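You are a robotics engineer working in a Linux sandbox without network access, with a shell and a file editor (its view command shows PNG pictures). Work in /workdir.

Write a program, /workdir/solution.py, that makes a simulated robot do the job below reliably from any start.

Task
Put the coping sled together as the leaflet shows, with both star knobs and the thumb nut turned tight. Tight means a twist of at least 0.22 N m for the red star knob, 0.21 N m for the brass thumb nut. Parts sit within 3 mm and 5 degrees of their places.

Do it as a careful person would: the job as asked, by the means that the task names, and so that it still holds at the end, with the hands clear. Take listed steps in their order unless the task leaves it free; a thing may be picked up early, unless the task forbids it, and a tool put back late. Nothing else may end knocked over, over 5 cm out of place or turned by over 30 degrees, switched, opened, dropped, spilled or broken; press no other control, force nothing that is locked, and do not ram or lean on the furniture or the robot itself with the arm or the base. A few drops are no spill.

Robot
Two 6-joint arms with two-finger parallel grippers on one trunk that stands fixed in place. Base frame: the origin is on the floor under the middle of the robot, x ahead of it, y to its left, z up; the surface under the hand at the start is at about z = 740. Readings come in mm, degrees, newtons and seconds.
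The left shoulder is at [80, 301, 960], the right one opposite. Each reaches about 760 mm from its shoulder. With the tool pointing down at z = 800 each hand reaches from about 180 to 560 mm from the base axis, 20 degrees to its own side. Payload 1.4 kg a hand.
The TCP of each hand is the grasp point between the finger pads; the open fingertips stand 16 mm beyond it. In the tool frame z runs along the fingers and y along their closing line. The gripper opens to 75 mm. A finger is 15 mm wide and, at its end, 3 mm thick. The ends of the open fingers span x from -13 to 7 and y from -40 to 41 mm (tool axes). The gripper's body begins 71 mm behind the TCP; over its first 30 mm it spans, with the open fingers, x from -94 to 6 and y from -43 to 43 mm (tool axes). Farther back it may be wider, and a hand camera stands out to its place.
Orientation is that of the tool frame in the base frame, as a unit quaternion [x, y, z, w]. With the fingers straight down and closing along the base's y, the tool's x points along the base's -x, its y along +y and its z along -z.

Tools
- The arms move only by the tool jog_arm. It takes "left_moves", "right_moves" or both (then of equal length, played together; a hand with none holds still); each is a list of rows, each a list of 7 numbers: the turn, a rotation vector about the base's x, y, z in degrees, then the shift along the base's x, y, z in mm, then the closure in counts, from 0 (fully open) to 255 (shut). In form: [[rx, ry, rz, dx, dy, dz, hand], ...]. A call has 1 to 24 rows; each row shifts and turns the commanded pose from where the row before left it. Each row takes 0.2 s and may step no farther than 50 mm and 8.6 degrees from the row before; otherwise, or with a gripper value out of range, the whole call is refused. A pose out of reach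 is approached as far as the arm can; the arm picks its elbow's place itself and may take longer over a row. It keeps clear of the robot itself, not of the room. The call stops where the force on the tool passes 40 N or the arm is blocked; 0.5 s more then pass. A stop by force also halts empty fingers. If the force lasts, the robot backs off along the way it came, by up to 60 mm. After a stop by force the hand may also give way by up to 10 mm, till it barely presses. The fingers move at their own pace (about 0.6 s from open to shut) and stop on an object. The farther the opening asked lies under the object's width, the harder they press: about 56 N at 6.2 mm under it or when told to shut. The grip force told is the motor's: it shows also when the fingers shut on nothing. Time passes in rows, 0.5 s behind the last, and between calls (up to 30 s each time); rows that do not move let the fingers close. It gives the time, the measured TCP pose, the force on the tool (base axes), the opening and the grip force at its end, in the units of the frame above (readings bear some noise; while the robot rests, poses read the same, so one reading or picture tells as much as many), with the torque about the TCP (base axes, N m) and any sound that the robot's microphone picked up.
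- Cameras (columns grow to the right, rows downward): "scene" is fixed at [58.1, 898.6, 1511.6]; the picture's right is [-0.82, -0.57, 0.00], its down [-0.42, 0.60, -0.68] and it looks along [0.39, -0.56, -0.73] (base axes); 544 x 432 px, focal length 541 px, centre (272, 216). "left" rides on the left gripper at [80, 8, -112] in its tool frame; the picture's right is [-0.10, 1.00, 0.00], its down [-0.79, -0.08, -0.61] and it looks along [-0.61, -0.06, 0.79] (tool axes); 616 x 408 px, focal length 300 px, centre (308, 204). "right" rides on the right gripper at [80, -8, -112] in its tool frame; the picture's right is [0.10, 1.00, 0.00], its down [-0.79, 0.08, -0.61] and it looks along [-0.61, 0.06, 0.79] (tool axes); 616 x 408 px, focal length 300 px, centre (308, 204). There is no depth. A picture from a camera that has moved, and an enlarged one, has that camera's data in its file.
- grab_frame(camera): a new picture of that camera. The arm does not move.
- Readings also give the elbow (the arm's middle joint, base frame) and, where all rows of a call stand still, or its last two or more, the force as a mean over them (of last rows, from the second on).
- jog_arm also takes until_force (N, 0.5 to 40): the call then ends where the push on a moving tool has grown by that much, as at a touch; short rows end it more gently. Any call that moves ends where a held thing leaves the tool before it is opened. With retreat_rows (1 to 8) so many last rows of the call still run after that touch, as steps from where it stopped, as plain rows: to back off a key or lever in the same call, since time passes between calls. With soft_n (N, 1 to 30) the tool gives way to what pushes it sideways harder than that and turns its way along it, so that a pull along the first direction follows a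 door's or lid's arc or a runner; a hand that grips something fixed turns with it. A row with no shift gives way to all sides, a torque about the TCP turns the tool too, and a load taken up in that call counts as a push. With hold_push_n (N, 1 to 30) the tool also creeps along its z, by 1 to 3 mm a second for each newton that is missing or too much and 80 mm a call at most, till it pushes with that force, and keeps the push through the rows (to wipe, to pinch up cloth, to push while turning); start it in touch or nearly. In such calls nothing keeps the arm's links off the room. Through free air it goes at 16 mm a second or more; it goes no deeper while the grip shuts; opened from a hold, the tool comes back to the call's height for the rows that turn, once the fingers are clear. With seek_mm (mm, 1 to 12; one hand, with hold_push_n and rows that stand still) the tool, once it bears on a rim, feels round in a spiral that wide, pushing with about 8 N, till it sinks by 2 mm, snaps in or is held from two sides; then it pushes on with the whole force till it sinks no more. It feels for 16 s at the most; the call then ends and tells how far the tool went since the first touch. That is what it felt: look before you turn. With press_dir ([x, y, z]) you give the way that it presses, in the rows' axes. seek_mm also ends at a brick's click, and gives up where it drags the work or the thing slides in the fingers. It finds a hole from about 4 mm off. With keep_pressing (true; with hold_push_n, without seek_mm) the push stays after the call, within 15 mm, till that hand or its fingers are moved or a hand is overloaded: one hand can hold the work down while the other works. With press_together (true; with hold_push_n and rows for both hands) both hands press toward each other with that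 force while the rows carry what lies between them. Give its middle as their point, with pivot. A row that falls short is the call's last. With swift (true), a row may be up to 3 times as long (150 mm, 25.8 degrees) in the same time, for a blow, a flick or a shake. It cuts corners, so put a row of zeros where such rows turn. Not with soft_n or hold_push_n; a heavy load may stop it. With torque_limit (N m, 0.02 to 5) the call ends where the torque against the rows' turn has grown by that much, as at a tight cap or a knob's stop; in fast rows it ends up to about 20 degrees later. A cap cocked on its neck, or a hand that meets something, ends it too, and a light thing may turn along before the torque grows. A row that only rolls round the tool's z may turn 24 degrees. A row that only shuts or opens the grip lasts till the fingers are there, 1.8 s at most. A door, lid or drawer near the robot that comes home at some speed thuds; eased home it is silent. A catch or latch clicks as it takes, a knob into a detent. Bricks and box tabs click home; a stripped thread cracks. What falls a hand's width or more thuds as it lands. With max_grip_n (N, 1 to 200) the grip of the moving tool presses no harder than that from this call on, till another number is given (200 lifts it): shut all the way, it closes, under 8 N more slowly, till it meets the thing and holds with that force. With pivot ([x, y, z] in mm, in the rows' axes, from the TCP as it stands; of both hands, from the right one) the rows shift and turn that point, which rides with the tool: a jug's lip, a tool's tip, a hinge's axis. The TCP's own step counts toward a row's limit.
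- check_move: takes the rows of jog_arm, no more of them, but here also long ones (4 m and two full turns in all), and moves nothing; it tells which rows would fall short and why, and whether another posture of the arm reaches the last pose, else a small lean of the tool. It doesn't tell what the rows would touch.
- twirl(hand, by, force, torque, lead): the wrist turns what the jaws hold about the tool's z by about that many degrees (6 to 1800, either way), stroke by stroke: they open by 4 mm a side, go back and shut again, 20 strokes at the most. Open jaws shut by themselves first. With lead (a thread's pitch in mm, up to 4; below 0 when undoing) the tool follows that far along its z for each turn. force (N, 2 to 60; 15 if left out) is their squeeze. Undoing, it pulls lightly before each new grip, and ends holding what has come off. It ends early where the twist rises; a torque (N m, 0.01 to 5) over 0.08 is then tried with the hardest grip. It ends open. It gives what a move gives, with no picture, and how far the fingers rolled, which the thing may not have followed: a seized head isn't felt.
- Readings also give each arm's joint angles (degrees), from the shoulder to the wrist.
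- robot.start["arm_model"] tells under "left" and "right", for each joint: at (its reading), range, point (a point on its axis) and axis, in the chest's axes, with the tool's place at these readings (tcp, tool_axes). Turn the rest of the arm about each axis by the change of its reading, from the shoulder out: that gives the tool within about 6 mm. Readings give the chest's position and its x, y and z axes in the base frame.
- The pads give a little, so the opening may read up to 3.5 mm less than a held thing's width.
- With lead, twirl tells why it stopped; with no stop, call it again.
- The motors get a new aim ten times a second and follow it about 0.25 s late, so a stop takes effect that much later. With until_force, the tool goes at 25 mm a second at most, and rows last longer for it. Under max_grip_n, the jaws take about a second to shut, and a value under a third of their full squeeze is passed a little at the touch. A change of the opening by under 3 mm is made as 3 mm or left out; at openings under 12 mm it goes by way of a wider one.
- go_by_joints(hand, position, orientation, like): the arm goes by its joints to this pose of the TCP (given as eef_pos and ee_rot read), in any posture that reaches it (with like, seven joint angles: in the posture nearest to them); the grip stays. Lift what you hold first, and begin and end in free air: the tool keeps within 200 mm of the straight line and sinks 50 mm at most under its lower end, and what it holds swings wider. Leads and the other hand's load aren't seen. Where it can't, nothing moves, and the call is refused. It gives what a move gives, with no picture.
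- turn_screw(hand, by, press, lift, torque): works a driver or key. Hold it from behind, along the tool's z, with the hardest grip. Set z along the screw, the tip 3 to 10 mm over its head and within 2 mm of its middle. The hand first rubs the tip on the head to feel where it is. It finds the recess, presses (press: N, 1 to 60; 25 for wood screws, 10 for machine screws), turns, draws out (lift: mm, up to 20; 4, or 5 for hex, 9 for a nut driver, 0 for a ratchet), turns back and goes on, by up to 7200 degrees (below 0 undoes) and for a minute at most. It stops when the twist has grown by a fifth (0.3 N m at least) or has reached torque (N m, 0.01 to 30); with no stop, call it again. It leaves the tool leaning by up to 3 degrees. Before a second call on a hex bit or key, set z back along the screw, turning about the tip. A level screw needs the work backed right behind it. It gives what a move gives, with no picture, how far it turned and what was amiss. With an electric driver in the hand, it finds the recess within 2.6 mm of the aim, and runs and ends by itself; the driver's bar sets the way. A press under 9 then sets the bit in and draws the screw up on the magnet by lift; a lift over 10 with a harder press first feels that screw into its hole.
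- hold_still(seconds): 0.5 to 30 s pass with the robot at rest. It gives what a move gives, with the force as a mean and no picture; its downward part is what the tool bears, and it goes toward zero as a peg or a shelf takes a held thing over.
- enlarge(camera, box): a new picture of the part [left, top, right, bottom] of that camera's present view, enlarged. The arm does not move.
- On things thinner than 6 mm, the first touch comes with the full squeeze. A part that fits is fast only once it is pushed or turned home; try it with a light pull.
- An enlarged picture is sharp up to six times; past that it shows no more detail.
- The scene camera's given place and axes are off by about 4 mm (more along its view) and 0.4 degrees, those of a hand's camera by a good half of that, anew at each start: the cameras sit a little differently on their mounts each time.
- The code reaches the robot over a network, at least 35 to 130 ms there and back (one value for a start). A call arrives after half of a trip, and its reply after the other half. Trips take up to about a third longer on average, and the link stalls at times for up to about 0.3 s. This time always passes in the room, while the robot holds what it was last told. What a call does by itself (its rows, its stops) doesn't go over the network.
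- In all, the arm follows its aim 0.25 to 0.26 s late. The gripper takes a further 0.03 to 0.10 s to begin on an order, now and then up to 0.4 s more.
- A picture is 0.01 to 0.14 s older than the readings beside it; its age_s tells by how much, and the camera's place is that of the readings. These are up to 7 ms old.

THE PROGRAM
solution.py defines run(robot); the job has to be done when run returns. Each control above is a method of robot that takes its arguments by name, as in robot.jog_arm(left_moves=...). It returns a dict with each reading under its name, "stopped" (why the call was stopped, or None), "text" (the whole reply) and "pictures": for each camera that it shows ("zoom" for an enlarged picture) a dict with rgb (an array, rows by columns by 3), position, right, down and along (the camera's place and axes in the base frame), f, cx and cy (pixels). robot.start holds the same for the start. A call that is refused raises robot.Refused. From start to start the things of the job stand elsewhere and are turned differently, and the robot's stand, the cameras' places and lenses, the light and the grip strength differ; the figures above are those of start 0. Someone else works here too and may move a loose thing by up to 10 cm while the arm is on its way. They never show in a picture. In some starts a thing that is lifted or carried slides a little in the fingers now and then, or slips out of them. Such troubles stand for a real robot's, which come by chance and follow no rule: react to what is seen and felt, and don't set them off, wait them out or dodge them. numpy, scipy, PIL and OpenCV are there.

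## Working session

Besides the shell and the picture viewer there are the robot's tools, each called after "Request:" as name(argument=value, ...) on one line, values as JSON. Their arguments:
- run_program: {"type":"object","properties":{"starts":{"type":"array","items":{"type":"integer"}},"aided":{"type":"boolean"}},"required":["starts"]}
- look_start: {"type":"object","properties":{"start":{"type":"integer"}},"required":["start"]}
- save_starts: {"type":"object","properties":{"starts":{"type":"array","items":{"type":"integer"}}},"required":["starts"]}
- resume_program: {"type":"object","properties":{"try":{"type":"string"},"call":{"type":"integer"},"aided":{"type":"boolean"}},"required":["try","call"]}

Start 0 reads:
clock: 0.0
left_eef_pos: [338.6, 315.3, 986.6]
left_ee_rot: [0.012, 1.0, -0.009, 0.001]
left_contact_force: [-0.3, -0.6, -1.0]
left_torque: [-0.03, -0.01, 0.03]
left_width: 75.0
left_gripper_force: 0.0
left_joint angles: [-3.0, 11.1, 0.0, 90.9, 78.0, 89.0, -4.4]
left_elbow: [130.9, 304.1, 1219.0]
right_eef_pos: [301.7, -387.0, 983.4]
right_ee_rot: [0.007, 1.0, 0.003, -0.017]
right_contact_force: [0.0, 0.1, 0.1]
right_torque: [-0.02, 0.0, -0.02]
right_width: 75.0
right_gripper_force: 0.0
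right_joint angles: [-16.9, 7.6, 0.0, 96.1, 78.3, 90.2, -16.1]
right_elbow: [113.0, -316.3, 1222.0]
chest position: [0.1, 0.1, 960.1]
chest axes: [[1.0, -0.0004, 0.0], [0.0004, 1.0, 0.0], [0.0, 0.0, 1.0]]
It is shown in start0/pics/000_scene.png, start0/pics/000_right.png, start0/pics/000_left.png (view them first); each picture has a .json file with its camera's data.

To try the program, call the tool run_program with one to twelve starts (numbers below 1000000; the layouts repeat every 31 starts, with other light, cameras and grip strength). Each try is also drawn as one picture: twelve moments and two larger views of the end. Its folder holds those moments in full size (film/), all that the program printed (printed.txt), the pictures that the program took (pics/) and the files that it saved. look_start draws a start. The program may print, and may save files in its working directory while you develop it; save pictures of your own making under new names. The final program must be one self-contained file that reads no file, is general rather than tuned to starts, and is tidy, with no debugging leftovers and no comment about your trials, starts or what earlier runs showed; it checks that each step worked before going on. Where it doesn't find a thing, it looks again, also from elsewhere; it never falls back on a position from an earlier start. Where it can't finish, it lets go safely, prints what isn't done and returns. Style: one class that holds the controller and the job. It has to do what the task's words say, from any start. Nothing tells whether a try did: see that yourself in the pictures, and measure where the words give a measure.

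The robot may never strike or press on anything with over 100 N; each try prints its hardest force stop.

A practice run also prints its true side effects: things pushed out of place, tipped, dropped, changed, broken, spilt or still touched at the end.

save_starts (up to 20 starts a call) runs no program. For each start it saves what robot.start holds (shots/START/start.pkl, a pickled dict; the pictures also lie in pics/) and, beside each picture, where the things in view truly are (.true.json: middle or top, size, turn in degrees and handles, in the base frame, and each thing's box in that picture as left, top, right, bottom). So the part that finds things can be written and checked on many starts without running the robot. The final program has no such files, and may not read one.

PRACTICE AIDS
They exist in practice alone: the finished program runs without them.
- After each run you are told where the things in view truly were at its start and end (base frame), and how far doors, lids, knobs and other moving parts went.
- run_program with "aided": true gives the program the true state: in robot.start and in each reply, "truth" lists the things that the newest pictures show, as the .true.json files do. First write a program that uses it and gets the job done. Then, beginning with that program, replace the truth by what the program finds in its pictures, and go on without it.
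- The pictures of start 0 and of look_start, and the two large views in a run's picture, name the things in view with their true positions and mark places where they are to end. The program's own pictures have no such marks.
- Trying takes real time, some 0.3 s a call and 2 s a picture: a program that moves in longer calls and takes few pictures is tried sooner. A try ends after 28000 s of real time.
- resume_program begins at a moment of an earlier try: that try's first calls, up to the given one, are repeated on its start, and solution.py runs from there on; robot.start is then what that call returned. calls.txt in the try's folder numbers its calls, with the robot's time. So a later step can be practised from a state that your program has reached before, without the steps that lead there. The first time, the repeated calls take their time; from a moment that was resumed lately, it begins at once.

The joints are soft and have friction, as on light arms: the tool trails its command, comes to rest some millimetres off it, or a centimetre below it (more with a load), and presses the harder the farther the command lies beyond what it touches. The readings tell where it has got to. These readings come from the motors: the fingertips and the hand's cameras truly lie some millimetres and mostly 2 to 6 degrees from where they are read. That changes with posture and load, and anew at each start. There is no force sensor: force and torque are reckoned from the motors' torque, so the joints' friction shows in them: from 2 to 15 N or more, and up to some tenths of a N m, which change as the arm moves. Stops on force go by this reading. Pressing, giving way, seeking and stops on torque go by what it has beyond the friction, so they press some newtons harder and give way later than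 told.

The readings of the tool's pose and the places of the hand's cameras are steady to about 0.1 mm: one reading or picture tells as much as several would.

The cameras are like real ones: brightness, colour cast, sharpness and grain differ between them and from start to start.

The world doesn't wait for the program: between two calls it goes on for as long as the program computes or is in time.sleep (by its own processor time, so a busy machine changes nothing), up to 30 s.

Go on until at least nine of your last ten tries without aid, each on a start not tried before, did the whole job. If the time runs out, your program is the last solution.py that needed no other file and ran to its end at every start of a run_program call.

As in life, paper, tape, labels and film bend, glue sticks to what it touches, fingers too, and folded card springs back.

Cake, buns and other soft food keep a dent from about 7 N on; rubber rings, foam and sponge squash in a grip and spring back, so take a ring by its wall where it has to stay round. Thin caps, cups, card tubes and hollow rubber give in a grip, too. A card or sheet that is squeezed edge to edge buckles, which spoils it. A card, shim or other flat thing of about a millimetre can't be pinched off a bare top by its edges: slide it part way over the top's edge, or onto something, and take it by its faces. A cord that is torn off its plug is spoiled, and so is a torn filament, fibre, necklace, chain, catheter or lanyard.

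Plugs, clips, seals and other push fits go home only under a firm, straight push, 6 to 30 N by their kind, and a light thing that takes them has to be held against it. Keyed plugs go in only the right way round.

```bash
cd /workdir; ls -laR . | head -50; cat start0/pics/*.json; nproc; free -g; python3 -V
```

```text
.:
total 16
drwxr-xr-x  4 agent agent 4096 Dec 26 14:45 .
drwxr-xr-x 22 root  root  4096 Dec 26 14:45 ..
drwxr-xr-x  2 agent agent 4096 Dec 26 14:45 pics
drwxr-xr-x  3 agent agent 4096 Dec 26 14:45 start0

./pics:
total 8
drwxr-xr-x 2 agent agent 4096 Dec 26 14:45 .
drwxr-xr-x 4 agent agent 4096 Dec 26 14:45 ..

./start0:
total 12
drwxr-xr-x 3 agent agent 4096 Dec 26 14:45 .
drwxr-xr-x 4 agent agent 4096 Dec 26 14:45 ..
drwxr-xr-x 2 agent agent 4096 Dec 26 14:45 pics

./start0/pics:
total 1008
drwxr-xr-x 2 agent agent   4096 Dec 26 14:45 .
drwxr-xr-x 3 agent agent   4096 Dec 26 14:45 ..
-rw-r--r-- 1 agent agent    197 Jan  1  1970 000_left.json
-rw-r--r-- 1 agent agent 358605 Jan  1  1970 000_left.png
-rw-r--r-- 1 agent agent    196 Jan  1  1970 000_right.json
-rw-r--r-- 1 agent agent 268923 Jan  1  1970 000_right.png
-rw-r--r-- 1 agent agent    193 Jan  1  1970 000_scene.json
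-rw-r--r-- 1 agent agent 379381 Jan  1  1970 000_scene.png
{"position": [259.1, 326.6, 1098.7], "right": [0.1222, 0.9924, -0.018], "down": [0.7841, -0.0854, 0.6148], "along": [0.6085, -0.0891, -0.7885], "f": 299.8, "cx": 308.0, "cy": 204.0, "age_s": 0.036}{"position": [226.8, -394.4, 1098.1], "right": [-0.0829, 0.9965, 0.0087], "down": [0.8083, 0.0621, 0.5855], "along": [0.583, 0.0555, -0.8106], "f": 299.8, "cx": 308.0, "cy": 204.0, "age_s": 0.044}{"position": [58.1, 898.6, 1511.6], "right": [-0.8237, -0.567, 0.0], "down": [-0.4163, 0.6047, -0.679], "along": [0.385, -0.5593, -0.7342], "f": 540.9, "cx": 272.0, "cy": 216.0, "age_s": 0.073}2
               total        used        free      shared  buff/cache   available
Mem:               3           0           3           0           0           3
Swap:              0           0           0
Python 3.13.15
```

View /workdir/start0/pics/000_scene.png

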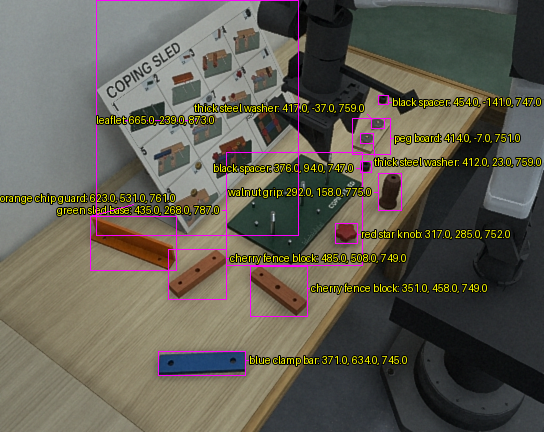

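View /workdir/start0/pics/000_right.png

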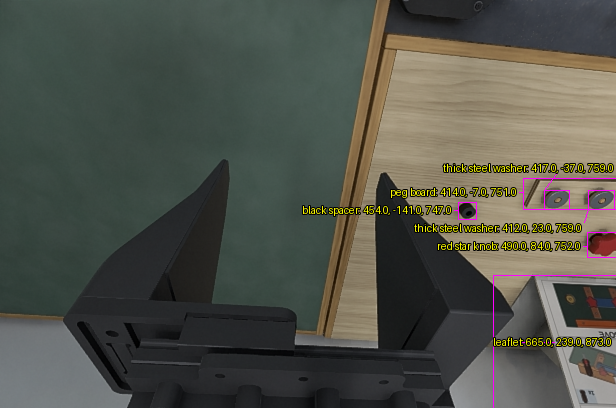

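View /workdir/start0/pics/000_left.png

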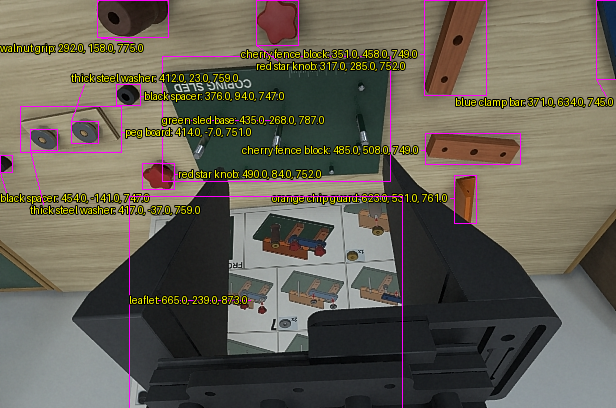

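Request:
save_starts(starts=[0,1,2,3,4,5,6,7,8,9,10,11,12,13,14,15])

```text
shots/0: start.pkl, pics/000_scene.true.json, pics/000_right.true.json, pics/000_left.true.json
shots/1: start.pkl, pics/000_scene.true.json, pics/000_right.true.json, pics/000_left.true.json
shots/2: start.pkl, pics/000_scene.true.json, pics/000_right.true.json, pics/000_left.true.json
shots/3: start.pkl, pics/000_scene.true.json, pics/000_right.true.json, pics/000_left.true.json
shots/4: start.pkl, pics/000_scene.true.json, pics/000_right.true.json, pics/000_left.true.json
shots/5: start.pkl, pics/000_scene.true.json, pics/000_right.true.json, pics/000_left.true.json
shots/6: start.pkl, pics/000_scene.true.json, pics/000_right.true.json, pics/000_left.true.json
shots/7: start.pkl, pics/000_scene.true.json, pics/000_right.true.json, pics/000_left.true.json
shots/8: start.pkl, pics/000_scene.true.json, pics/000_right.true.json, pics/000_left.true.json
shots/9: start.pkl, pics/000_scene.true.json, pics/000_right.true.json, pics/000_left.true.json
shots/10: start.pkl, pics/000_scene.true.json, pics/000_right.true.json, pics/000_left.true.json
shots/11: start.pkl, pics/000_scene.true.json, pics/000_right.true.json, pics/000_left.true.json
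shots/12: start.pkl, pics/000_scene.true.json, pics/000_right.true.json, pics/000_left.true.json
shots/13: start.pkl, pics/000_scene.true.json, pics/000_right.true.json, pics/000_left.true.json
shots/14: start.pkl, pics/000_scene.true.json, pics/000_right.true.json, pics/000_left.true.json
shots/15: start.pkl, pics/000_scene.true.json, pics/000_right.true.json, pics/000_left.true.json
```

```bash
cd /workdir; ls -R shots/0; cat shots/0/pics/000_scene.true.json; echo; cat shots/0/pics/000_left.true.json; python3 -c "
import pickle
d=pickle.load(open('shots/0/start.pkl','rb'))
for k,v in d.items():
    if k=='pictures':
        print({kk:{a:(b.shape if hasattr(b,'shape') and a=='rgb' else b) for a,b in vv.items()} for kk,vv in v.items()})
    else: print(k,v)
"; pip list 2>/dev/null
```

```text
shots/0:
pics
start.pkl

shots/0/pics:
000_left.json
000_left.png
000_left.true.json
000_right.json
000_right.png
000_right.true.json
000_scene.json
000_scene.png
000_scene.true.json
{"time_s": 0.0, "things": [{"name": "green sled base", "centre": [435.0, 268.0, 787.0], "size": [250.0, 150.0, 94.0], "yaw": -92.0, "tilt": 0, "foot_top_z": [740.0, 834.0], "box": [226, 152, 362, 265]}, {"name": "cherry fence block", "centre": [485.0, 508.0, 749.0], "size": [26.0, 108.0, 18.0], "yaw": -10.0, "tilt": 0, "foot_top_z": [740.0, 758.0], "box": [168, 249, 226, 299]}, {"name": "black spacer", "centre": [454.0, -141.0, 747.0], "size": [20.0, 19.0, 14.0], "yaw": 162.0, "tilt": 0, "foot_top_z": [740.0, 754.0], "box": [378, 95, 388, 104]}, {"name": "thick steel washer", "centre": [412.0, 23.0, 759.0], "size": [28.0, 27.0, 5.0], "yaw": -86.0, "tilt": 0, "foot_top_z": [757.0, 762.0], "box": [360, 133, 373, 143]}, {"name": "cherry fence block", "centre": [351.0, 458.0, 749.0], "size": [26.0, 108.0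, 18.0], "yaw": -98.0, "tilt": 0, "foot_top_z": [740.0, 758.0], "box": [250, 266, 307, 316]}, {"name": "black spacer", "centre": [376.0, 94.0, 747.0], "size": [20.0, 19.0, 14.0], "yaw": 131.0, "tilt": 0, "foot_top_z": [740.0, 754.0], "box": [360, 161, 371, 172]}, {"name": "thick steel washer", "centre": [417.0, -37.0, 759.0], "size": [28.0, 27.0, 5.0], "yaw": -86.0, "tilt": 0, "foot_top_z": [757.0, 762.0], "box": [371, 118, 384, 128]}, {"name": "blue clamp bar", "centre": [371.0, 634.0, 745.0], "size": [132.0, 30.0, 10.0], "yaw": -143.0, "tilt": 0, "foot_top_z": [740.0, 750.0], "box": [158, 351, 245, 375]}, {"name": "walnut grip", "centre": [292.0, 158.0, 775.0], "size": [36.0, 34.0, 70.0], "yaw": 109.0, "tilt": 0, "foot_top_z": [740.0, 810.0], "box": [378, 173, 401, 210]}, {"name": "orange chip guard", "centre": [623.0, 531.0, 761.0], "size": [170.0, 25.0, 42.0], "yaw": -170.0, "tilt": 0, "foot_top_z": [740.0, 782.0], "box": [90, 216, 176, 270]}, {"name": "red star knob", "centre": [317.0, 285.0, 752.0], "size": [39.0, 37.0, 24.0], "yaw": -7.0, "tilt": 0, "foot_top_z": [740.0, 764.0], "box": [335, 223, 357, 243]}, {"name": "red star knob", "centre": [490.0, 84.0, 752.0], "size": [39.0, 37.0, 24.0], "yaw": 45.0, "tilt": 0, "foot_top_z": [740.0, 764.0]}, {"name": "leaflet", "centre": [665.0, 239.0, 873.0], "size": [420.0, 193.0, 265.0], "yaw": -88.0, "tilt": 0, "foot_top_z": [740.0, 1005.0], "box": [96, 0, 298, 235]}, {"name": "peg board", "centre": [414.0, -7.0, 751.0], "size": [110.0, 44.0, 23.0], "yaw": -86.0, "tilt": 0, "foot_top_z": [740.0, 763.0], "box": [352, 118, 390, 154]}]}
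{"time_s": 0.0, "things": [{"name": "green sled base", "centre": [435.0, 268.0, 787.0], "size": [250.0, 150.0, 94.0], "yaw": -92.0, "tilt": 0, "foot_top_z": [740.0, 834.0], "box": [162, 56, 390, 181]}, {"name": "cherry fence block", "centre": [485.0, 508.0, 749.0], "size": [26.0, 108.0, 18.0], "yaw": -10.0, "tilt": 0, "foot_top_z": [740.0, 758.0], "box": [425, 133, 520, 164]}, {"name": "black spacer", "centre": [454.0, -141.0, 747.0], "size": [20.0, 19.0, 14.0], "yaw": 162.0, "tilt": 0, "foot_top_z": [740.0, 754.0], "box": [0, 155, 12, 172]}, {"name": "thick steel washer", "centre": [412.0, 23.0, 759.0], "size": [28.0, 27.0, 5.0], "yaw": -86.0, "tilt": 0, "foot_top_z": [757.0, 762.0], "box": [71, 121, 98, 143]}, {"name": "cherry fence block", "centre": [351.0, 458.0, 749.0], "size": [26.0, 108.0, 18.0], "yaw": -98.0, "tilt": 0, "foot_top_z": [740.0, 758.0], "box": [424, 0, 486, 95]}, {"name": "black spacer", "centre": [376.0, 94.0, 747.0], "size": [20.0, 19.0, 14.0], "yaw": 131.0, "tilt": 0, "foot_top_z": [740.0, 754.0], "box": [116, 84, 140, 105]}, {"name": "thick steel washer", "centre": [417.0, -37.0, 759.0], "size": [28.0, 27.0, 5.0], "yaw": -86.0, "tilt": 0, "foot_top_z": [757.0, 762.0], "box": [30, 129, 57, 150]}, {"name": "blue clamp bar", "centre": [371.0, 634.0, 745.0], "size": [132.0, 30.0, 10.0], "yaw": -143.0, "tilt": 0, "foot_top_z": [740.0, 750.0], "box": [596, 0, 616, 79]}, {"name": "walnut grip", "centre": [292.0, 158.0, 775.0], "size": [36.0, 34.0, 70.0], "yaw": 109.0, "tilt": 0, "foot_top_z": [740.0, 810.0], "box": [97, 0, 168, 37]}, {"name": "orange chip guard", "centre": [623.0, 531.0, 761.0], "size": [170.0, 25.0, 42.0], "yaw": -170.0, "tilt": 0, "foot_top_z": [740.0, 782.0], "box": [454, 175, 476, 223]}, {"name": "red star knob", "centre": [317.0, 285.0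, 752.0], "size": [39.0, 37.0, 24.0], "yaw": -7.0, "tilt": 0, "foot_top_z": [740.0, 764.0], "box": [256, 0, 298, 45]}, {"name": "red star knob", "centre": [490.0, 84.0, 752.0], "size": [39.0, 37.0, 24.0], "yaw": 45.0, "tilt": 0, "foot_top_z": [740.0, 764.0], "box": [142, 163, 174, 189]}, {"name": "leaflet", "centre": [665.0, 239.0, 873.0], "size": [420.0, 193.0, 265.0], "yaw": -88.0, "tilt": 0, "foot_top_z": [740.0, 1005.0], "box": [129, 196, 402, 408]}, {"name": "peg board", "centre": [414.0, -7.0, 751.0], "size": [110.0, 44.0, 23.0], "yaw": -86.0, "tilt": 0, "foot_top_z": [740.0, 763.0], "box": [20, 106, 121, 152]}]}stopped None
text clock: 0.0
left_eef_pos: [338.6, 315.3, 986.6]
left_ee_rot: [0.012, 1.0, -0.009, 0.001]
left_contact_force: [-0.3, -0.6, -1.0]
left_torque: [-0.03, -0.01, 0.03]
left_width: 75.0
left_gripper_force: 0.0
left_joint angles: [-3.0, 11.1, 0.0, 90.9, 78.0, 89.0, -4.4]
left_elbow: [130.9, 304.1, 1219.0]
right_eef_pos: [301.7, -387.0, 983.4]
right_ee_rot: [0.007, 1.0, 0.003, -0.017]
right_contact_force: [0.0, 0.1, 0.1]
right_torque: [-0.02, 0.0, -0.02]
right_width: 75.0
right_gripper_force: 0.0
right_joint angles: [-16.9, 7.6, 0.0, 96.1, 78.3, 90.2, -16.1]
right_elbow: [113.0, -316.3, 1222.0]
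chest position: [0.1, 0.1, 960.1]
chest axes: [[1.0, -0.0004, 0.0], [0.0004, 1.0, 0.0], [0.0, 0.0, 1.0]]
clock 0.0
left_eef_pos [338.6, 315.3, 986.6]
left_ee_rot [0.012, 1.0, -0.009, 0.001]
left_contact_force [-0.3, -0.6, -1.0]
left_torque [-0.03, -0.01, 0.03]
left_width 75.0
left_gripper_force 0.0
left_joint angles [-3.0, 11.1, 0.0, 90.9, 78.0, 89.0, -4.4]
left_elbow [130.9, 304.1, 1219.0]
right_eef_pos [301.7, -387.0, 983.4]
right_ee_rot [0.007, 1.0, 0.003, -0.017]
right_contact_force [0.0, 0.1, 0.1]
right_torque [-0.02, 0.0, -0.02]
right_width 75.0
right_gripper_force 0.0
right_joint angles [-16.9, 7.6, 0.0, 96.1, 78.3, 90.2, -16.1]
right_elbow [113.0, -316.3, 1222.0]
chest position [0.1, 0.1, 960.1]
chest axes [[1.0, -0.0004, 0.0], [0.0004, 1.0, 0.0], [0.0, 0.0, 1.0]]
{'scene': {'position': array([  58.1,  898.6, 1511.6]), 'right': array([-0.8237, -0.567 ,  0.    ]), 'down': array([-0.4163,  0.6047, -0.679 ]), 'along': array([ 0.385 , -0.5593, -0.7342]), 'f': 540.9, 'cx': 272.0, 'cy': 216.0, 'age_s': 0.073, 'rgb': (432, 544, 3)}, 'right': {'position': array([ 226.8, -394.4, 1098.1]), 'right': array([-0.0829,  0.9965,  0.0087]), 'down': array([0.8083, 0.0621, 0.5855]), 'along': array([ 0.583 ,  0.0555, -0.8106]), 'f': 299.8, 'cx': 308.0, 'cy': 204.0, 'age_s': 0.044, 'rgb': (408, 616, 3)}, 'left': {'position': array([ 259.1,  326.6, 1098.7]), 'right': array([ 0.1222,  0.9924, -0.018 ]), 'down': array([ 0.7841, -0.0854,  0.6148]), 'along': array([ 0.6085, -0.0891, -0.7885]), 'f': 299.8, 'cx': 308.0, 'cy': 204.0, 'age_s': 0.036, 'rgb': (408, 616, 3)}}
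arm_model {'left': {'at': [-3.05, 11.05, 0.0, 90.91, 78.02, 88.99, -4.44], 'range': [[-148.0, 173.0], [-88.0, 118.0], [0.0, 0.0], [2.0, 175.0], [-88.0, 88.0], [2.0, 178.0], [-118.0, 118.0]], 'point': [[60.0, 300.0, -40.9], [80.0, 301.0, 0.0], [80.0, 301.0, 0.0], [130.5, 303.7, 259.1], [382.3, 317.1, 267.0], [421.7, 319.2, 193.0], [382.3, 316.5, 157.7]], 'axis': [[0.0, 0.0, -1.0], [-0.0531, 0.9986, 0.0], [0.0, 0.0, 0.0], [-0.0531, 0.9986, 0.0], [-0.0531, 0.9986, 0.0], [0.9986, 0.0531, 0.0003], [-0.0013, 0.0175, 0.9998]], 'slides': [False, False, False, False, False, False, False], 'tcp': [338.5, 315.3, 26.7], 'tool_axes': [[-0.9997, 0.0244, -0.0017], [0.0244, 0.9995, -0.0175], [0.0013, -0.0175, -0.9998]]}, 'right': {'at': [-16.88, 7.62, 0.0, 96.05, 78.3, 90.22, -16.09], 'range': [[-148.0, 173.0], [-88.0, 118.0], [0.0, 0.0], [2.0, 175.0], [-88.0, 88.0], [2.0, 178.0], [-118.0, 118.0]], 'point': [[60.0, -300.0, -40.9], [79.1, -305.8, 0.0], [79.1, -305.8, 0.0], [112.6, -315.9, 261.7], [354.0, -389.2, 262.1], [389.4, -399.9, 186.8], [350.4, -388.3, 152.8]], 'axis': [[0.0, 0.0, 1.0], [0.2904, 0.9569, 0.0], [0.0, 0.0, 0.0], [0.2904, 0.9569, 0.0], [0.2904, 0.9569, 0.0], [-0.9564, 0.2902, 0.0343], [-0.034, 0.0062, -0.9994]], 'slides': [False, False, False, False, False, False, False], 'tcp': [302.0, -386.8, 23.4], 'tool_axes': [[-0.9993, 0.0136, 0.0341], [0.0138, 0.9999, 0.0058], [-0.034, 0.0062, -0.9994]]}}
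```

```bash
cd /workdir; cat > /tmp/m.py <<'E'
import json,glob,pickle
import numpy as np
from PIL import Image
for s in range(16):
    things={}
    for c in ['scene','left','right']:
        for t in json.load(open(f'shots/{s}/pics/000_{c}.true.json'))['things']:
            things[(t['name'],tuple(t['centre']))]=t
    d=pickle.load(open(f'shots/{s}/start.pkl','rb'))
    print('---',s,d['left_eef_pos'],d['right_eef_pos'],d['chest position'],d['pictures']['scene']['position'],d['pictures']['scene']['f'],d['pictures']['scene']['rgb'].shape,d['pictures']['left']['f'],d['pictures']['left']['rgb'].shape)
    for k in sorted(things):
        t=things[k];print('  ',t['name'],t['centre'],t['size'],t['yaw'],t['foot_top_z'])
ims=[Image.open(f'shots/{s}/pics/000_scene.png') for s in range(12)]
W=max(i.width for i in ims);H=max(i.height for i in ims)
M=Image.new('RGB',(W*3,H*4))
for i,im in enumerate(ims): M.paste(im,((i%3)*W,(i//3)*H))
M.save('/tmp/m.png')
E
python3 /tmp/m.py | head -150
```

```text
--- 0 [338.6, 315.3, 986.6] [301.7, -387.0, 983.4] [0.1, 0.1, 960.1] [  58.1  898.6 1511.6] 540.9 (432, 544, 3) 299.8 (408, 616, 3)
   black spacer [376.0, 94.0, 747.0] [20.0, 19.0, 14.0] 131.0 [740.0, 754.0]
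   black spacer [454.0, -141.0, 747.0] [20.0, 19.0, 14.0] 162.0 [740.0, 754.0]
   blue clamp bar [371.0, 634.0, 745.0] [132.0, 30.0, 10.0] -143.0 [740.0, 750.0]
   cherry fence block [351.0, 458.0, 749.0] [26.0, 108.0, 18.0] -98.0 [740.0, 758.0]
   cherry fence block [485.0, 508.0, 749.0] [26.0, 108.0, 18.0] -10.0 [740.0, 758.0]
   green sled base [435.0, 268.0, 787.0] [250.0, 150.0, 94.0] -92.0 [740.0, 834.0]
   leaflet [665.0, 239.0, 873.0] [420.0, 193.0, 265.0] -88.0 [740.0, 1005.0]
   orange chip guard [623.0, 531.0, 761.0] [170.0, 25.0, 42.0] -170.0 [740.0, 782.0]
   peg board [414.0, -7.0, 751.0] [110.0, 44.0, 23.0] -86.0 [740.0, 763.0]
   red star knob [317.0, 285.0, 752.0] [39.0, 37.0, 24.0] -7.0 [740.0, 764.0]
   red star knob [490.0, 84.0, 752.0] [39.0, 37.0, 24.0] 45.0 [740.0, 764.0]
   thick steel washer [412.0, 23.0, 759.0] [28.0, 27.0, 5.0] -86.0 [757.0, 762.0]
   thick steel washer [417.0, -37.0, 759.0] [28.0, 27.0, 5.0] -86.0 [757.0, 762.0]
   walnut grip [292.0, 158.0, 775.0] [36.0, 34.0, 70.0] 109.0 [740.0, 810.0]
--- 1 [335.2, 207.6, 988.2] [269.7, -59.9, 988.5] [0.3, 0.1, 959.8] [ 145.1  917.8 1432.8] 500.8 (432, 544, 3) 299.8 (408, 616, 3)
   black spacer [407.0, -238.0, 747.0] [20.0, 19.0, 14.0] 31.0 [740.0, 754.0]
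   black spacer [537.0, -14.0, 747.0] [20.0, 19.0, 14.0] -97.0 [740.0, 754.0]
   blue clamp bar [396.0, 547.0, 745.0] [132.0, 30.0, 10.0] -45.0 [740.0, 750.0]
   brass thumb nut [521.0, -94.0, 748.0] [29.0, 29.0, 16.0] -39.0 [740.0, 755.0]
   cherry fence block [297.0, 389.0, 749.0] [26.0, 108.0, 18.0] -10.0 [740.0, 758.0]
   cherry fence block [393.0, 434.0, 749.0] [26.0, 108.0, 18.0] 74.0 [740.0, 758.0]
   green sled base [431.0, 152.0, 787.0] [250.0, 150.0, 94.0] -33.0 [740.0, 834.0]
   leaflet [694.0, 184.0, 873.0] [420.0, 193.0, 265.0] -90.0 [740.0, 1005.0]
   orange chip guard [500.0, 433.0, 761.0] [170.0, 25.0, 42.0] 102.0 [740.0, 782.0]
   peg board [368.0, -81.0, 751.0] [110.0, 44.0, 23.0] -93.0 [740.0, 763.0]
   red star knob [304.0, -106.0, 752.0] [39.0, 37.0, 24.0] 74.0 [740.0, 764.0]
   red star knob [615.0, -147.0, 752.0] [39.0, 37.0, 24.0] 31.0 [740.0, 764.0]
   thick steel washer [367.0, -111.0, 759.0] [28.0, 27.0, 5.0] -93.0 [757.0, 762.0]
   thick steel washer [370.0, -51.0, 759.0] [28.0, 27.0, 5.0] -93.0 [757.0, 762.0]
   walnut grip [297.0, -210.0, 775.0] [36.0, 34.0, 70.0] 72.0 [740.0, 810.0]
--- 2 [260.6, 84.7, 988.2] [257.3, -472.2, 1005.6] [0.0, -0.2, 959.8] [ -89.2 1013.1 1658.9] 593.5 (432, 544, 3) 299.8 (408, 616, 3)
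   black spacer [419.0, -274.0, 747.0] [20.0, 19.0, 14.0] -130.0 [740.0, 754.0]
   black spacer [446.0, -43.0, 747.0] [20.0, 19.0, 14.0] 153.0 [740.0, 754.0]
   blue clamp bar [500.0, 464.0, 745.0] [132.0, 30.0, 10.0] -134.0 [740.0, 750.0]
   brass thumb nut [634.0, -140.0, 748.0] [29.0, 29.0, 16.0] -100.0 [740.0, 755.0]
   cherry fence block [379.0, 93.0, 749.0] [26.0, 108.0, 18.0] 166.0 [740.0, 758.0]
   cherry fence block [668.0, 374.0, 749.0] [26.0, 108.0, 18.0] -47.0 [740.0, 758.0]
   green sled base [582.0, 43.0, 787.0] [250.0, 150.0, 94.0] -79.0 [740.0, 834.0]
   orange chip guard [482.0, 274.0, 761.0] [170.0, 25.0, 42.0] -15.0 [740.0, 782.0]
   peg board [450.0, -186.0, 751.0] [110.0, 44.0, 23.0] -89.0 [740.0, 763.0]
   red star knob [379.0, -165.0, 752.0] [39.0, 37.0, 24.0] 162.0 [740.0, 764.0]
   red star knob [676.0, -292.0, 752.0] [39.0, 37.0, 24.0] -139.0 [740.0, 764.0]
   thick steel washer [450.0, -156.0, 759.0] [28.0, 27.0, 5.0] -89.0 [757.0, 762.0]
   thick steel washer [451.0, -216.0, 759.0] [28.0, 27.0, 5.0] -89.0 [757.0, 762.0]
   walnut grip [518.0, -156.0, 775.0] [36.0, 34.0, 70.0] -171.0 [740.0, 810.0]
--- 3 [263.3, 59.7, 989.7] [301.1, -141.5, 1020.3] [-0.1, -0.1, 960.1] [ -16.3 -736.8 1142.4] 593.5 (432, 544, 3) 299.8 (408, 616, 3)
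   black spacer [298.0, 159.0, 747.0] [20.0, 19.0, 14.0] 102.0 [740.0, 754.0]
   black spacer [388.0, -132.0, 747.0] [20.0, 19.0, 14.0] 83.0 [740.0, 754.0]
   blue clamp bar [362.0, 458.0, 745.0] [132.0, 30.0, 10.0] -165.0 [740.0, 750.0]
   brass thumb nut [323.0, -264.0, 748.0] [29.0, 29.0, 16.0] 122.0 [740.0, 755.0]
   cherry fence block [305.0, 315.0, 749.0] [26.0, 108.0, 18.0] 104.0 [740.0, 758.0]
   cherry fence block [358.0, 224.0, 749.0] [26.0, 108.0, 18.0] 110.0 [740.0, 758.0]
   green sled base [453.0, 33.0, 787.0] [250.0, 150.0, 94.0] 83.0 [740.0, 834.0]
   leaflet [657.0, 2.0, 873.0] [420.0, 193.0, 265.0] -91.0 [740.0, 1005.0]
   orange chip guard [622.0, 314.0, 761.0] [170.0, 25.0, 42.0] 13.0 [740.0, 782.0]
   peg board [406.0, -220.0, 751.0] [110.0, 44.0, 23.0] -96.0 [740.0, 763.0]
   red star knob [296.0, -90.0, 752.0] [39.0, 37.0, 24.0] -29.0 [740.0, 764.0]
   red star knob [482.0, -185.0, 752.0] [39.0, 37.0, 24.0] 24.0 [740.0, 764.0]
   thick steel washer [402.0, -250.0, 759.0] [28.0, 27.0, 5.0] -96.0 [757.0, 762.0]
   thick steel washer [409.0, -190.0, 759.0] [28.0, 27.0, 5.0] -96.0 [757.0, 762.0]
   walnut grip [358.0, -370.0, 775.0] [36.0, 34.0, 70.0] 169.0 [740.0, 810.0]
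--- 4 [303.8, 136.1, 989.8] [260.7, -457.0, 983.4] [-0.1, -0.0, 959.9] [ 201.2  844.9 1414.6] 506.8 (432, 544, 3) 299.8 (408, 616, 3)
   black spacer [339.0, 44.0, 747.0] [20.0, 19.0, 14.0] -18.0 [740.0, 754.0]
   black spacer [357.0, -105.0, 747.0] [20.0, 19.0, 14.0] -65.0 [740.0, 754.0]
   blue clamp bar [396.0, 417.0, 745.0] [132.0, 30.0, 10.0] -18.0 [740.0, 750.0]
   brass thumb nut [411.0, -210.0, 748.0] [29.0, 29.0, 16.0] 23.0 [740.0, 755.0]
   cherry fence block [347.0, 251.0, 749.0] [26.0, 108.0, 18.0] 173.0 [740.0, 758.0]
   cherry fence block [456.0, 289.0, 749.0] [26.0, 108.0, 18.0] -31.0 [740.0, 758.0]
   green sled base [504.0, 78.0, 787.0] [250.0, 150.0, 94.0] -109.0 [740.0, 834.0]
   orange chip guard [612.0, 412.0, 761.0] [170.0, 25.0, 42.0] 61.0 [740.0, 782.0]
   red star knob [418.0, -112.0, 752.0] [39.0, 37.0, 24.0] -116.0 [740.0, 764.0]
   red star knob [609.0, -290.0, 752.0] [39.0, 37.0, 24.0] 125.0 [740.0, 764.0]
   thick steel washer [579.0, -185.0, 759.0] [28.0, 27.0, 5.0] -96.0 [757.0, 762.0]
   thick steel washer [585.0, -125.0, 759.0] [28.0, 27.0, 5.0] -96.0 [757.0, 762.0]
   walnut grip [513.0, -199.0, 775.0] [36.0, 34.0, 70.0] -99.0 [740.0, 810.0]
--- 5 [290.2, 172.4, 1011.3] [291.8, -419.6, 985.0] [-0.1, -0.0, 959.9] [  22.6 -173.7 1867.3] 593.5 (432, 544, 3) 299.8 (408, 616, 3)
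   black spacer [368.0, -74.0, 747.0] [20.0, 19.0, 14.0] -124.0 [740.0, 754.0]
   black spacer [447.0, -207.0, 747.0] [20.0, 19.0, 14.0] -23.0 [740.0, 754.0]
   blue clamp bar [393.0, 487.0, 745.0] [132.0, 30.0, 10.0] -60.0 [740.0, 750.0]
   brass thumb nut [519.0, -230.0, 748.0] [29.0, 29.0, 16.0] 179.0 [740.0, 755.0]
   cherry fence block [291.0, 276.0, 749.0] [26.0, 108.0, 18.0] -97.0 [740.0, 758.0]
   cherry fence block [455.0, 338.0, 749.0] [26.0, 108.0, 18.0] 37.0 [740.0, 758.0]
   green sled base [386.0, 147.0, 787.0] [250.0, 150.0, 94.0] -172.0 [740.0, 834.0]
   leaflet [644.0, 84.0, 873.0] [420.0, 193.0, 265.0] -90.0 [740.0, 1005.0]
   orange chip guard [268.0, 454.0, 761.0] [170.0, 25.0, 42.0] -95.0 [740.0, 782.0]
   peg board [282.0, -33.0, 751.0] [110.0, 44.0, 23.0] -89.0 [740.0, 763.0]
   red star knob [420.0, -64.0, 752.0] [39.0, 37.0, 24.0] -91.0 [740.0, 764.0]
   red star knob [436.0, -362.0, 752.0] [39.0, 37.0, 24.0] -172.0 [740.0, 764.0]
   thick steel washer [282.0, -63.0, 759.0] [28.0, 27.0, 5.0] -89.0 [757.0, 762.0]
   thick steel washer [282.0, -3.0, 759.0] [28.0, 27.0, 5.0] -89.0 [757.0, 762.0]
   walnut grip [250.0, -276.0, 775.0] [36.0, 34.0, 70.0] -80.0 [740.0, 810.0]
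--- 6 [333.0, 218.5, 986.7] [272.7, -442.6, 982.4] [0.0, -0.0, 960.0] [ 164.3 -501.8 1694.2] 385.1 (432, 544, 3) 299.8 (408, 616, 3)
   black spacer [376.0, 12.0, 747.0] [20.0, 19.0, 14.0] 171.0 [740.0, 754.0]
   black spacer [379.0, -225.0, 747.0] [20.0, 19.0, 14.0] 140.0 [740.0, 754.0]
   blue clamp bar [426.0, 493.0, 745.0] [132.0, 30.0, 10.0] 75.0 [740.0, 750.0]
   brass thumb nut [647.0, -112.0, 748.0] [29.0, 29.0, 16.0] 39.0 [740.0, 755.0]
   cherry fence block [428.0, 308.0, 749.0] [26.0, 108.0, 18.0] -77.0 [740.0, 758.0]
   cherry fence block [452.0, 390.0, 749.0] [26.0, 108.0, 18.0] -94.0 [740.0, 758.0]
   green sled base [560.0, 114.0, 787.0] [250.0, 150.0, 94.0] -86.0 [740.0, 834.0]
   orange chip guard [620.0, 375.0, 761.0] [170.0, 25.0, 42.0] -118.0 [740.0, 782.0]
   peg board [491.0, -93.0, 751.0] [110.0, 44.0, 23.0] -97.0 [740.0, 763.0]
   red rosette [315.0, -810.0, 753.0] [55.0, 55.0, 26.0] -180.0 [740.0, 766.0]
   red star knob [384.0, -304.0, 752.0] [39.0, 37.0, 24.0] 92.0 [740.0, 764.0]
   red star knob [443.0, -231.0, 752.0] [39.0, 37.0, 24.0] 172.0 [740.0, 764.0]
   thick steel washer [488.0, -123.0, 759.0] [28.0, 27.0, 5.0] -97.0 [757.0, 762.0]
   thick steel washer [495.0, -64.0, 759.0] [28.0, 27.0, 5.0] -97.0 [757.0, 762.0]
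   walnut grip [506.0, -252.0, 775.0] [36.0, 34.0, 70.0] -9.0 [740.0, 810.0]
--- 7 [327.8, 225.6, 987.4] [286.3, -416.8, 982.0] [-0.0, 0.0, 959.8] [ 132.   178.7 1887.8] 470.1 (432, 544, 3) 299.8 (408, 616, 3)
   black spacer [299.0, 244.0, 747.0] [20.0, 19.0, 14.0] 174.0 [740.0, 754.0]
   black spacer [307.0, -12.0, 747.0] [20.0, 19.0, 14.0] -17.0 [740.0, 754.0]
   blue clamp bar [334.0, 571.0, 745.0] [132.0, 30.0, 10.0] -142.0 [740.0, 750.0]
   brass thumb nut [412.0, -178.0, 748.0] [29.0, 29.0, 16.0] 166.0 [740.0, 755.0]
   cherry fence block [315.0, 394.0, 749.0] [26.0, 108.0, 18.0] 84.0 [740.0, 758.0]
   cherry fence block [454.0, 531.0, 749.0] [26.0, 108.0, 18.0] 165.0 [740.0, 758.0]
   green sled base [457.0, 202.0, 787.0] [250.0, 150.0, 94.0] -93.0 [740.0, 834.0]
   leaflet [688.0, 200.0, 873.0] [420.0, 193.0, 265.0] -88.0 [740.0, 1005.0]
   orange chip guard [482.0, 400.0, 761.0] [170.0, 25.0, 42.0] 170.0 [740.0, 782.0]
   peg board [465.0, -33.0, 751.0] [110.0, 44.0, 23.0] -107.0 [740.0, 763.0]
   red rosette [215.0, -710.0, 753.0] [55.0, 55.0, 26.0] 180.0 [740.0, 766.0]
   red star knob [583.0, -65.0, 752.0] [39.0, 37.0, 24.0] -53.0 [740.0, 764.0]
   red star knob [621.0, -160.0, 752.0] [39.0, 37.0, 24.0] -45.0 [740.0, 764.0]
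   thick steel washer [456.0, -62.0, 759.0] [28.0, 27.0, 5.0] -107.0 [757.0, 762.0]
   thick steel washer [474.0, -5.0, 759.0] [28.0, 27.0, 5.0] -107.0 [757.0, 762.0]
   walnut grip [307.0, 120.0, 775.0] [36.0, 34.0, 70.0] 116.0 [740.0, 810.0]
--- 8 [264.1, 451.6, 982.8] [288.2, -168.2, 987.4] [-0.2, 0.1, 960.0] [ -91.4 -612.7 1952.3] 593.5 (432, 544, 3) 299.8 (408, 616, 3)
   black spacer [292.0, 123.0, 747.0] [20.0, 19.0, 14.0] 54.0 [740.0, 754.0]
   black spacer [441.0, -361.0, 747.0] [20.0, 19.0, 14.0] 107.0 [740.0, 754.0]
   blue clamp bar [370.0, 453.0, 745.0] [132.0, 30.0, 10.0] -85.0 [740.0, 750.0]
   brass thumb nut [323.0, -167.0, 748.0] [29.0, 29.0, 16.0] -170.0 [740.0, 755.0]
   cherry fence block [317.0, 273.0, 749.0] [26.0, 108.0, 18.0] -92.0 [740.0, 758.0]
   cherry fence block [429.0, 220.0, 749.0] [26.0, 108.0, 18.0] -88.0 [740.0, 758.0]
   green sled base [489.0, 16.0, 787.0] [250.0, 150.0, 94.0] -97.0 [740.0, 834.0]
   orange chip guard [499.0, 400.0, 761.0] [170.0, 25.0, 42.0] -123.0 [740.0, 782.0]
   peg board [508.0, -193.0, 751.0] [110.0, 44.0, 23.0] -67.0 [740.0, 763.0]
   red star knob [506.0, -428.0, 752.0] [39.0, 37.0, 24.0] 160.0 [740.0, 764.0]
   red star knob [663.0, -236.0, 752.0] [39.0, 37.0, 24.0] 83.0 [740.0, 764.0]
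   thick steel washer [496.0, -165.0, 759.0] [28.0, 27.0, 5.0] -67.0 [757.0, 762.0]
   thick steel washer [519.0, -220.0, 759.0] [28.0, 27.0, 5.0] -67.0 [757.0, 762.0]
   walnut grip [379.0, -215.0, 775.0] [36.0, 34.0, 70.0] 77.0 [740.0, 810.0]
--- 9 [265.1, 457.6, 986.1] [256.6, -464.7, 986.8] [0.0, -0.0, 959.9] [ 137.3  780.7 2035.1] 593.5 (432, 544, 3) 299.8 (408, 616, 3)
   black spacer [397.0, -130.0, 747.0] [20.0, 19.0, 14.0] -47.0 [740.0, 754.0]
   black spacer [483.0, -260.0, 747.0] [20.0, 19.0, 14.0] -96.0 [740.0, 754.0]
   blue clamp bar [503.0, 498.0, 745.0] [132.0, 30.0, 10.0] 58.0 [740.0, 750.0]
   brass thumb nut [427.0, -234.0, 748.0] [29.0, 29.0, 16.0] -132.0 [740.0, 755.0]
   cherry fence block [432.0, -5.0, 749.0] [26.0, 108.0, 18.0] 179.0 [740.0, 758.0]
   cherry fence block [540.0, 328.0, 749.0] [26.0, 108.0, 18.0] 59.0 [740.0, 758.0]
   green sled base [552.0, 105.0, 787.0] [250.0, 150.0, 94.0] -84.0 [740.0, 834.0]
   orange chip guard [412.0, 213.0, 761.0] [170.0, 25.0, 42.0] -107.0 [740.0, 782.0]
   red star knob [371.0, -42.0, 752.0] [39.0, 37.0, 24.0] -79.0 [740.0, 764.0]
```

View /tmp/m.png

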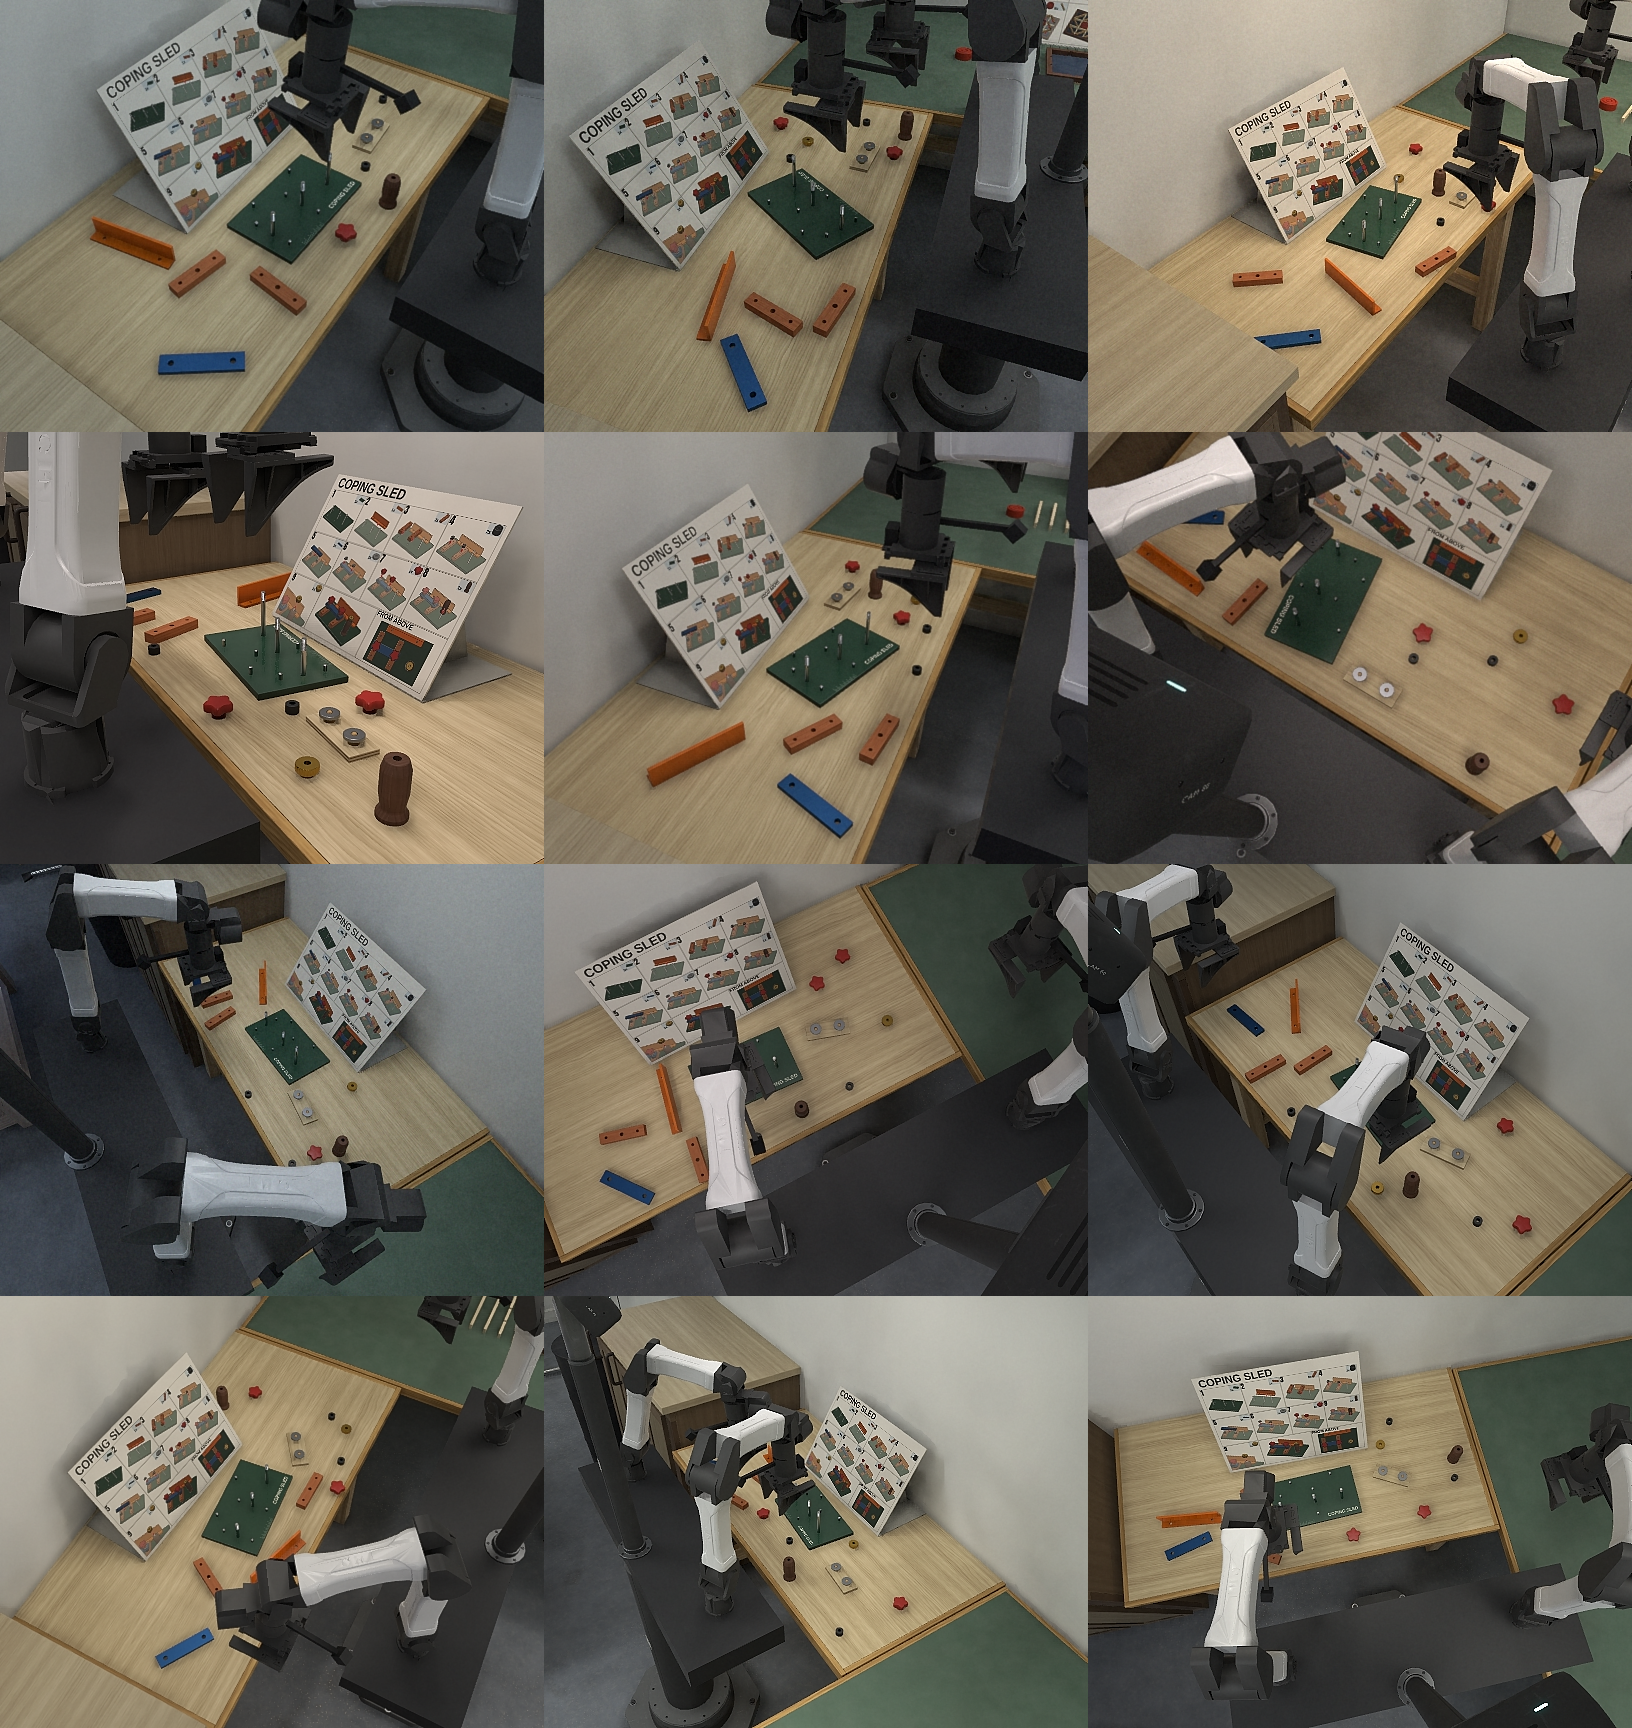

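```bash
cd /workdir; cat > solution.py <<'E'
from PIL import Image
def run(robot):
    i=0
    for box in ([270,30,540,280],[320,50,430,130],[410,55,530,145],[300,100,410,190],[390,115,510,205],[270,150,380,235],[350,170,480,275],[190,140,370,280],[180,250,430,400],[40,120,300,240]):
        r=robot.enlarge(camera='scene',box=box)
        p=r['pictures']['zoom']
        print(p['rgb'].shape,p['f'],p['cx'],p['cy'],r['clock'] if 'clock' in r else None, r['text'])
        i+=1
E
```

```text
(no output)
```

Request:
run_program(starts=[3], aided=true)

```text
start 3: the program ran to its end; ended at 1 s after 10 calls; force stops 0; side effects: none; picture: runs/002_start3/film.png
truly, at the start (base frame, mm): green sled base middle [453.0, 33.0, 787.0], turned 83.0 degrees; cherry fence block middle [358.0, 224.0, 749.0], turned 110.0 degrees; black spacer middle [388.0, -132.0, 747.0], turned 83.0 degrees; thick steel washer middle [409.0, -190.0, 759.0], turned -96.0 degrees; cherry fence block middle [305.0, 315.0, 749.0], turned 104.0 degrees; black spacer middle [298.0, 159.0, 747.0], turned 102.0 degrees; thick steel washer middle [402.0, -250.0, 759.0], turned -96.0 degrees; blue clamp bar middle [362.0, 458.0, 745.0], turned -165.0 degrees; walnut grip middle [358.0, -370.0, 775.0], turned 169.0 degrees; orange chip guard middle [622.0, 314.0, 761.0], turned 13.0 degrees; red star knob middle [296.0, -90.0, 752.0], turned -29.0 degrees; red star knob middle [482.0, -185.0, 752.0], turned 24.0 degrees; brass thumb nut middle [323.0, -264.0, 748.0], turned 122.0 degrees; peg board middle [406.0, -220.0, 751.0], turned -96.0 degrees; leaflet middle [657.0, 2.0, 873.0], turned -91.0 degrees
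truly, at the end (base frame, mm): green sled base middle [453.0, 33.0, 787.0], turned 83.0 degrees; cherry fence block middle [358.0, 224.0, 749.0], turned 110.0 degrees; black spacer middle [388.0, -132.0, 747.0], turned 83.0 degrees; thick steel washer middle [409.0, -190.0, 759.0], turned -96.0 degrees; cherry fence block middle [305.0, 315.0, 749.0], turned 104.0 degrees; black spacer middle [298.0, 159.0, 747.0], turned 102.0 degrees; thick steel washer middle [402.0, -250.0, 759.0], turned -96.0 degrees; blue clamp bar middle [362.0, 458.0, 745.0], turned -165.0 degrees; walnut grip middle [358.0, -370.0, 775.0], turned 169.0 degrees; orange chip guard middle [622.0, 314.0, 761.0], turned 13.0 degrees; red star knob middle [296.0, -90.0, 752.0], turned -29.0 degrees; red star knob middle [482.0, -185.0, 752.0], turned 24.0 degrees; brass thumb nut middle [323.0, -264.0, 748.0], turned 122.0 degrees; peg board middle [406.0, -220.0, 751.0], turned -96.0 degrees; leaflet middle [657.0, 2.0, 873.0], turned -91.0 degrees
(432, 544, 3) 1025.5 74.0 321.4 None 1.73 times; it has an f, cx and cy of its own
(432, 544, 3) 2934.9 -237.4 839.1 None 4.95 times; it has an f, cx and cy of its own
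(432, 544, 3) 2690.3 -625.6 741.9 None 4.53 times; it has an f, cx and cy of its own
(432, 544, 3) 2848.6 -126.4 556.8 None 4.80 times; it has an f, cx and cy of its own
(432, 544, 3) 2690.3 -534.9 469.9 None 4.53 times; it has an f, cx and cy of its own
(432, 544, 3) 2934.9 9.9 332.2 None 4.95 times; it has an f, cx and cy of its own
(432, 544, 3) 2441.6 -316.3 189.3 None 4.11 times; it has an f, cx and cy of its own
(432, 544, 3) 1793.6 247.8 234.1 None 3.02 times; it has an f, cx and cy of its own
(432, 544, 3) 1291.4 200.2 -21.2 None 2.18 times; it has an f, cx and cy of its own
(432, 544, 3) 1241.7 485.4 291.3 None 2.09 times; it has an f, cx and cy of its own
```

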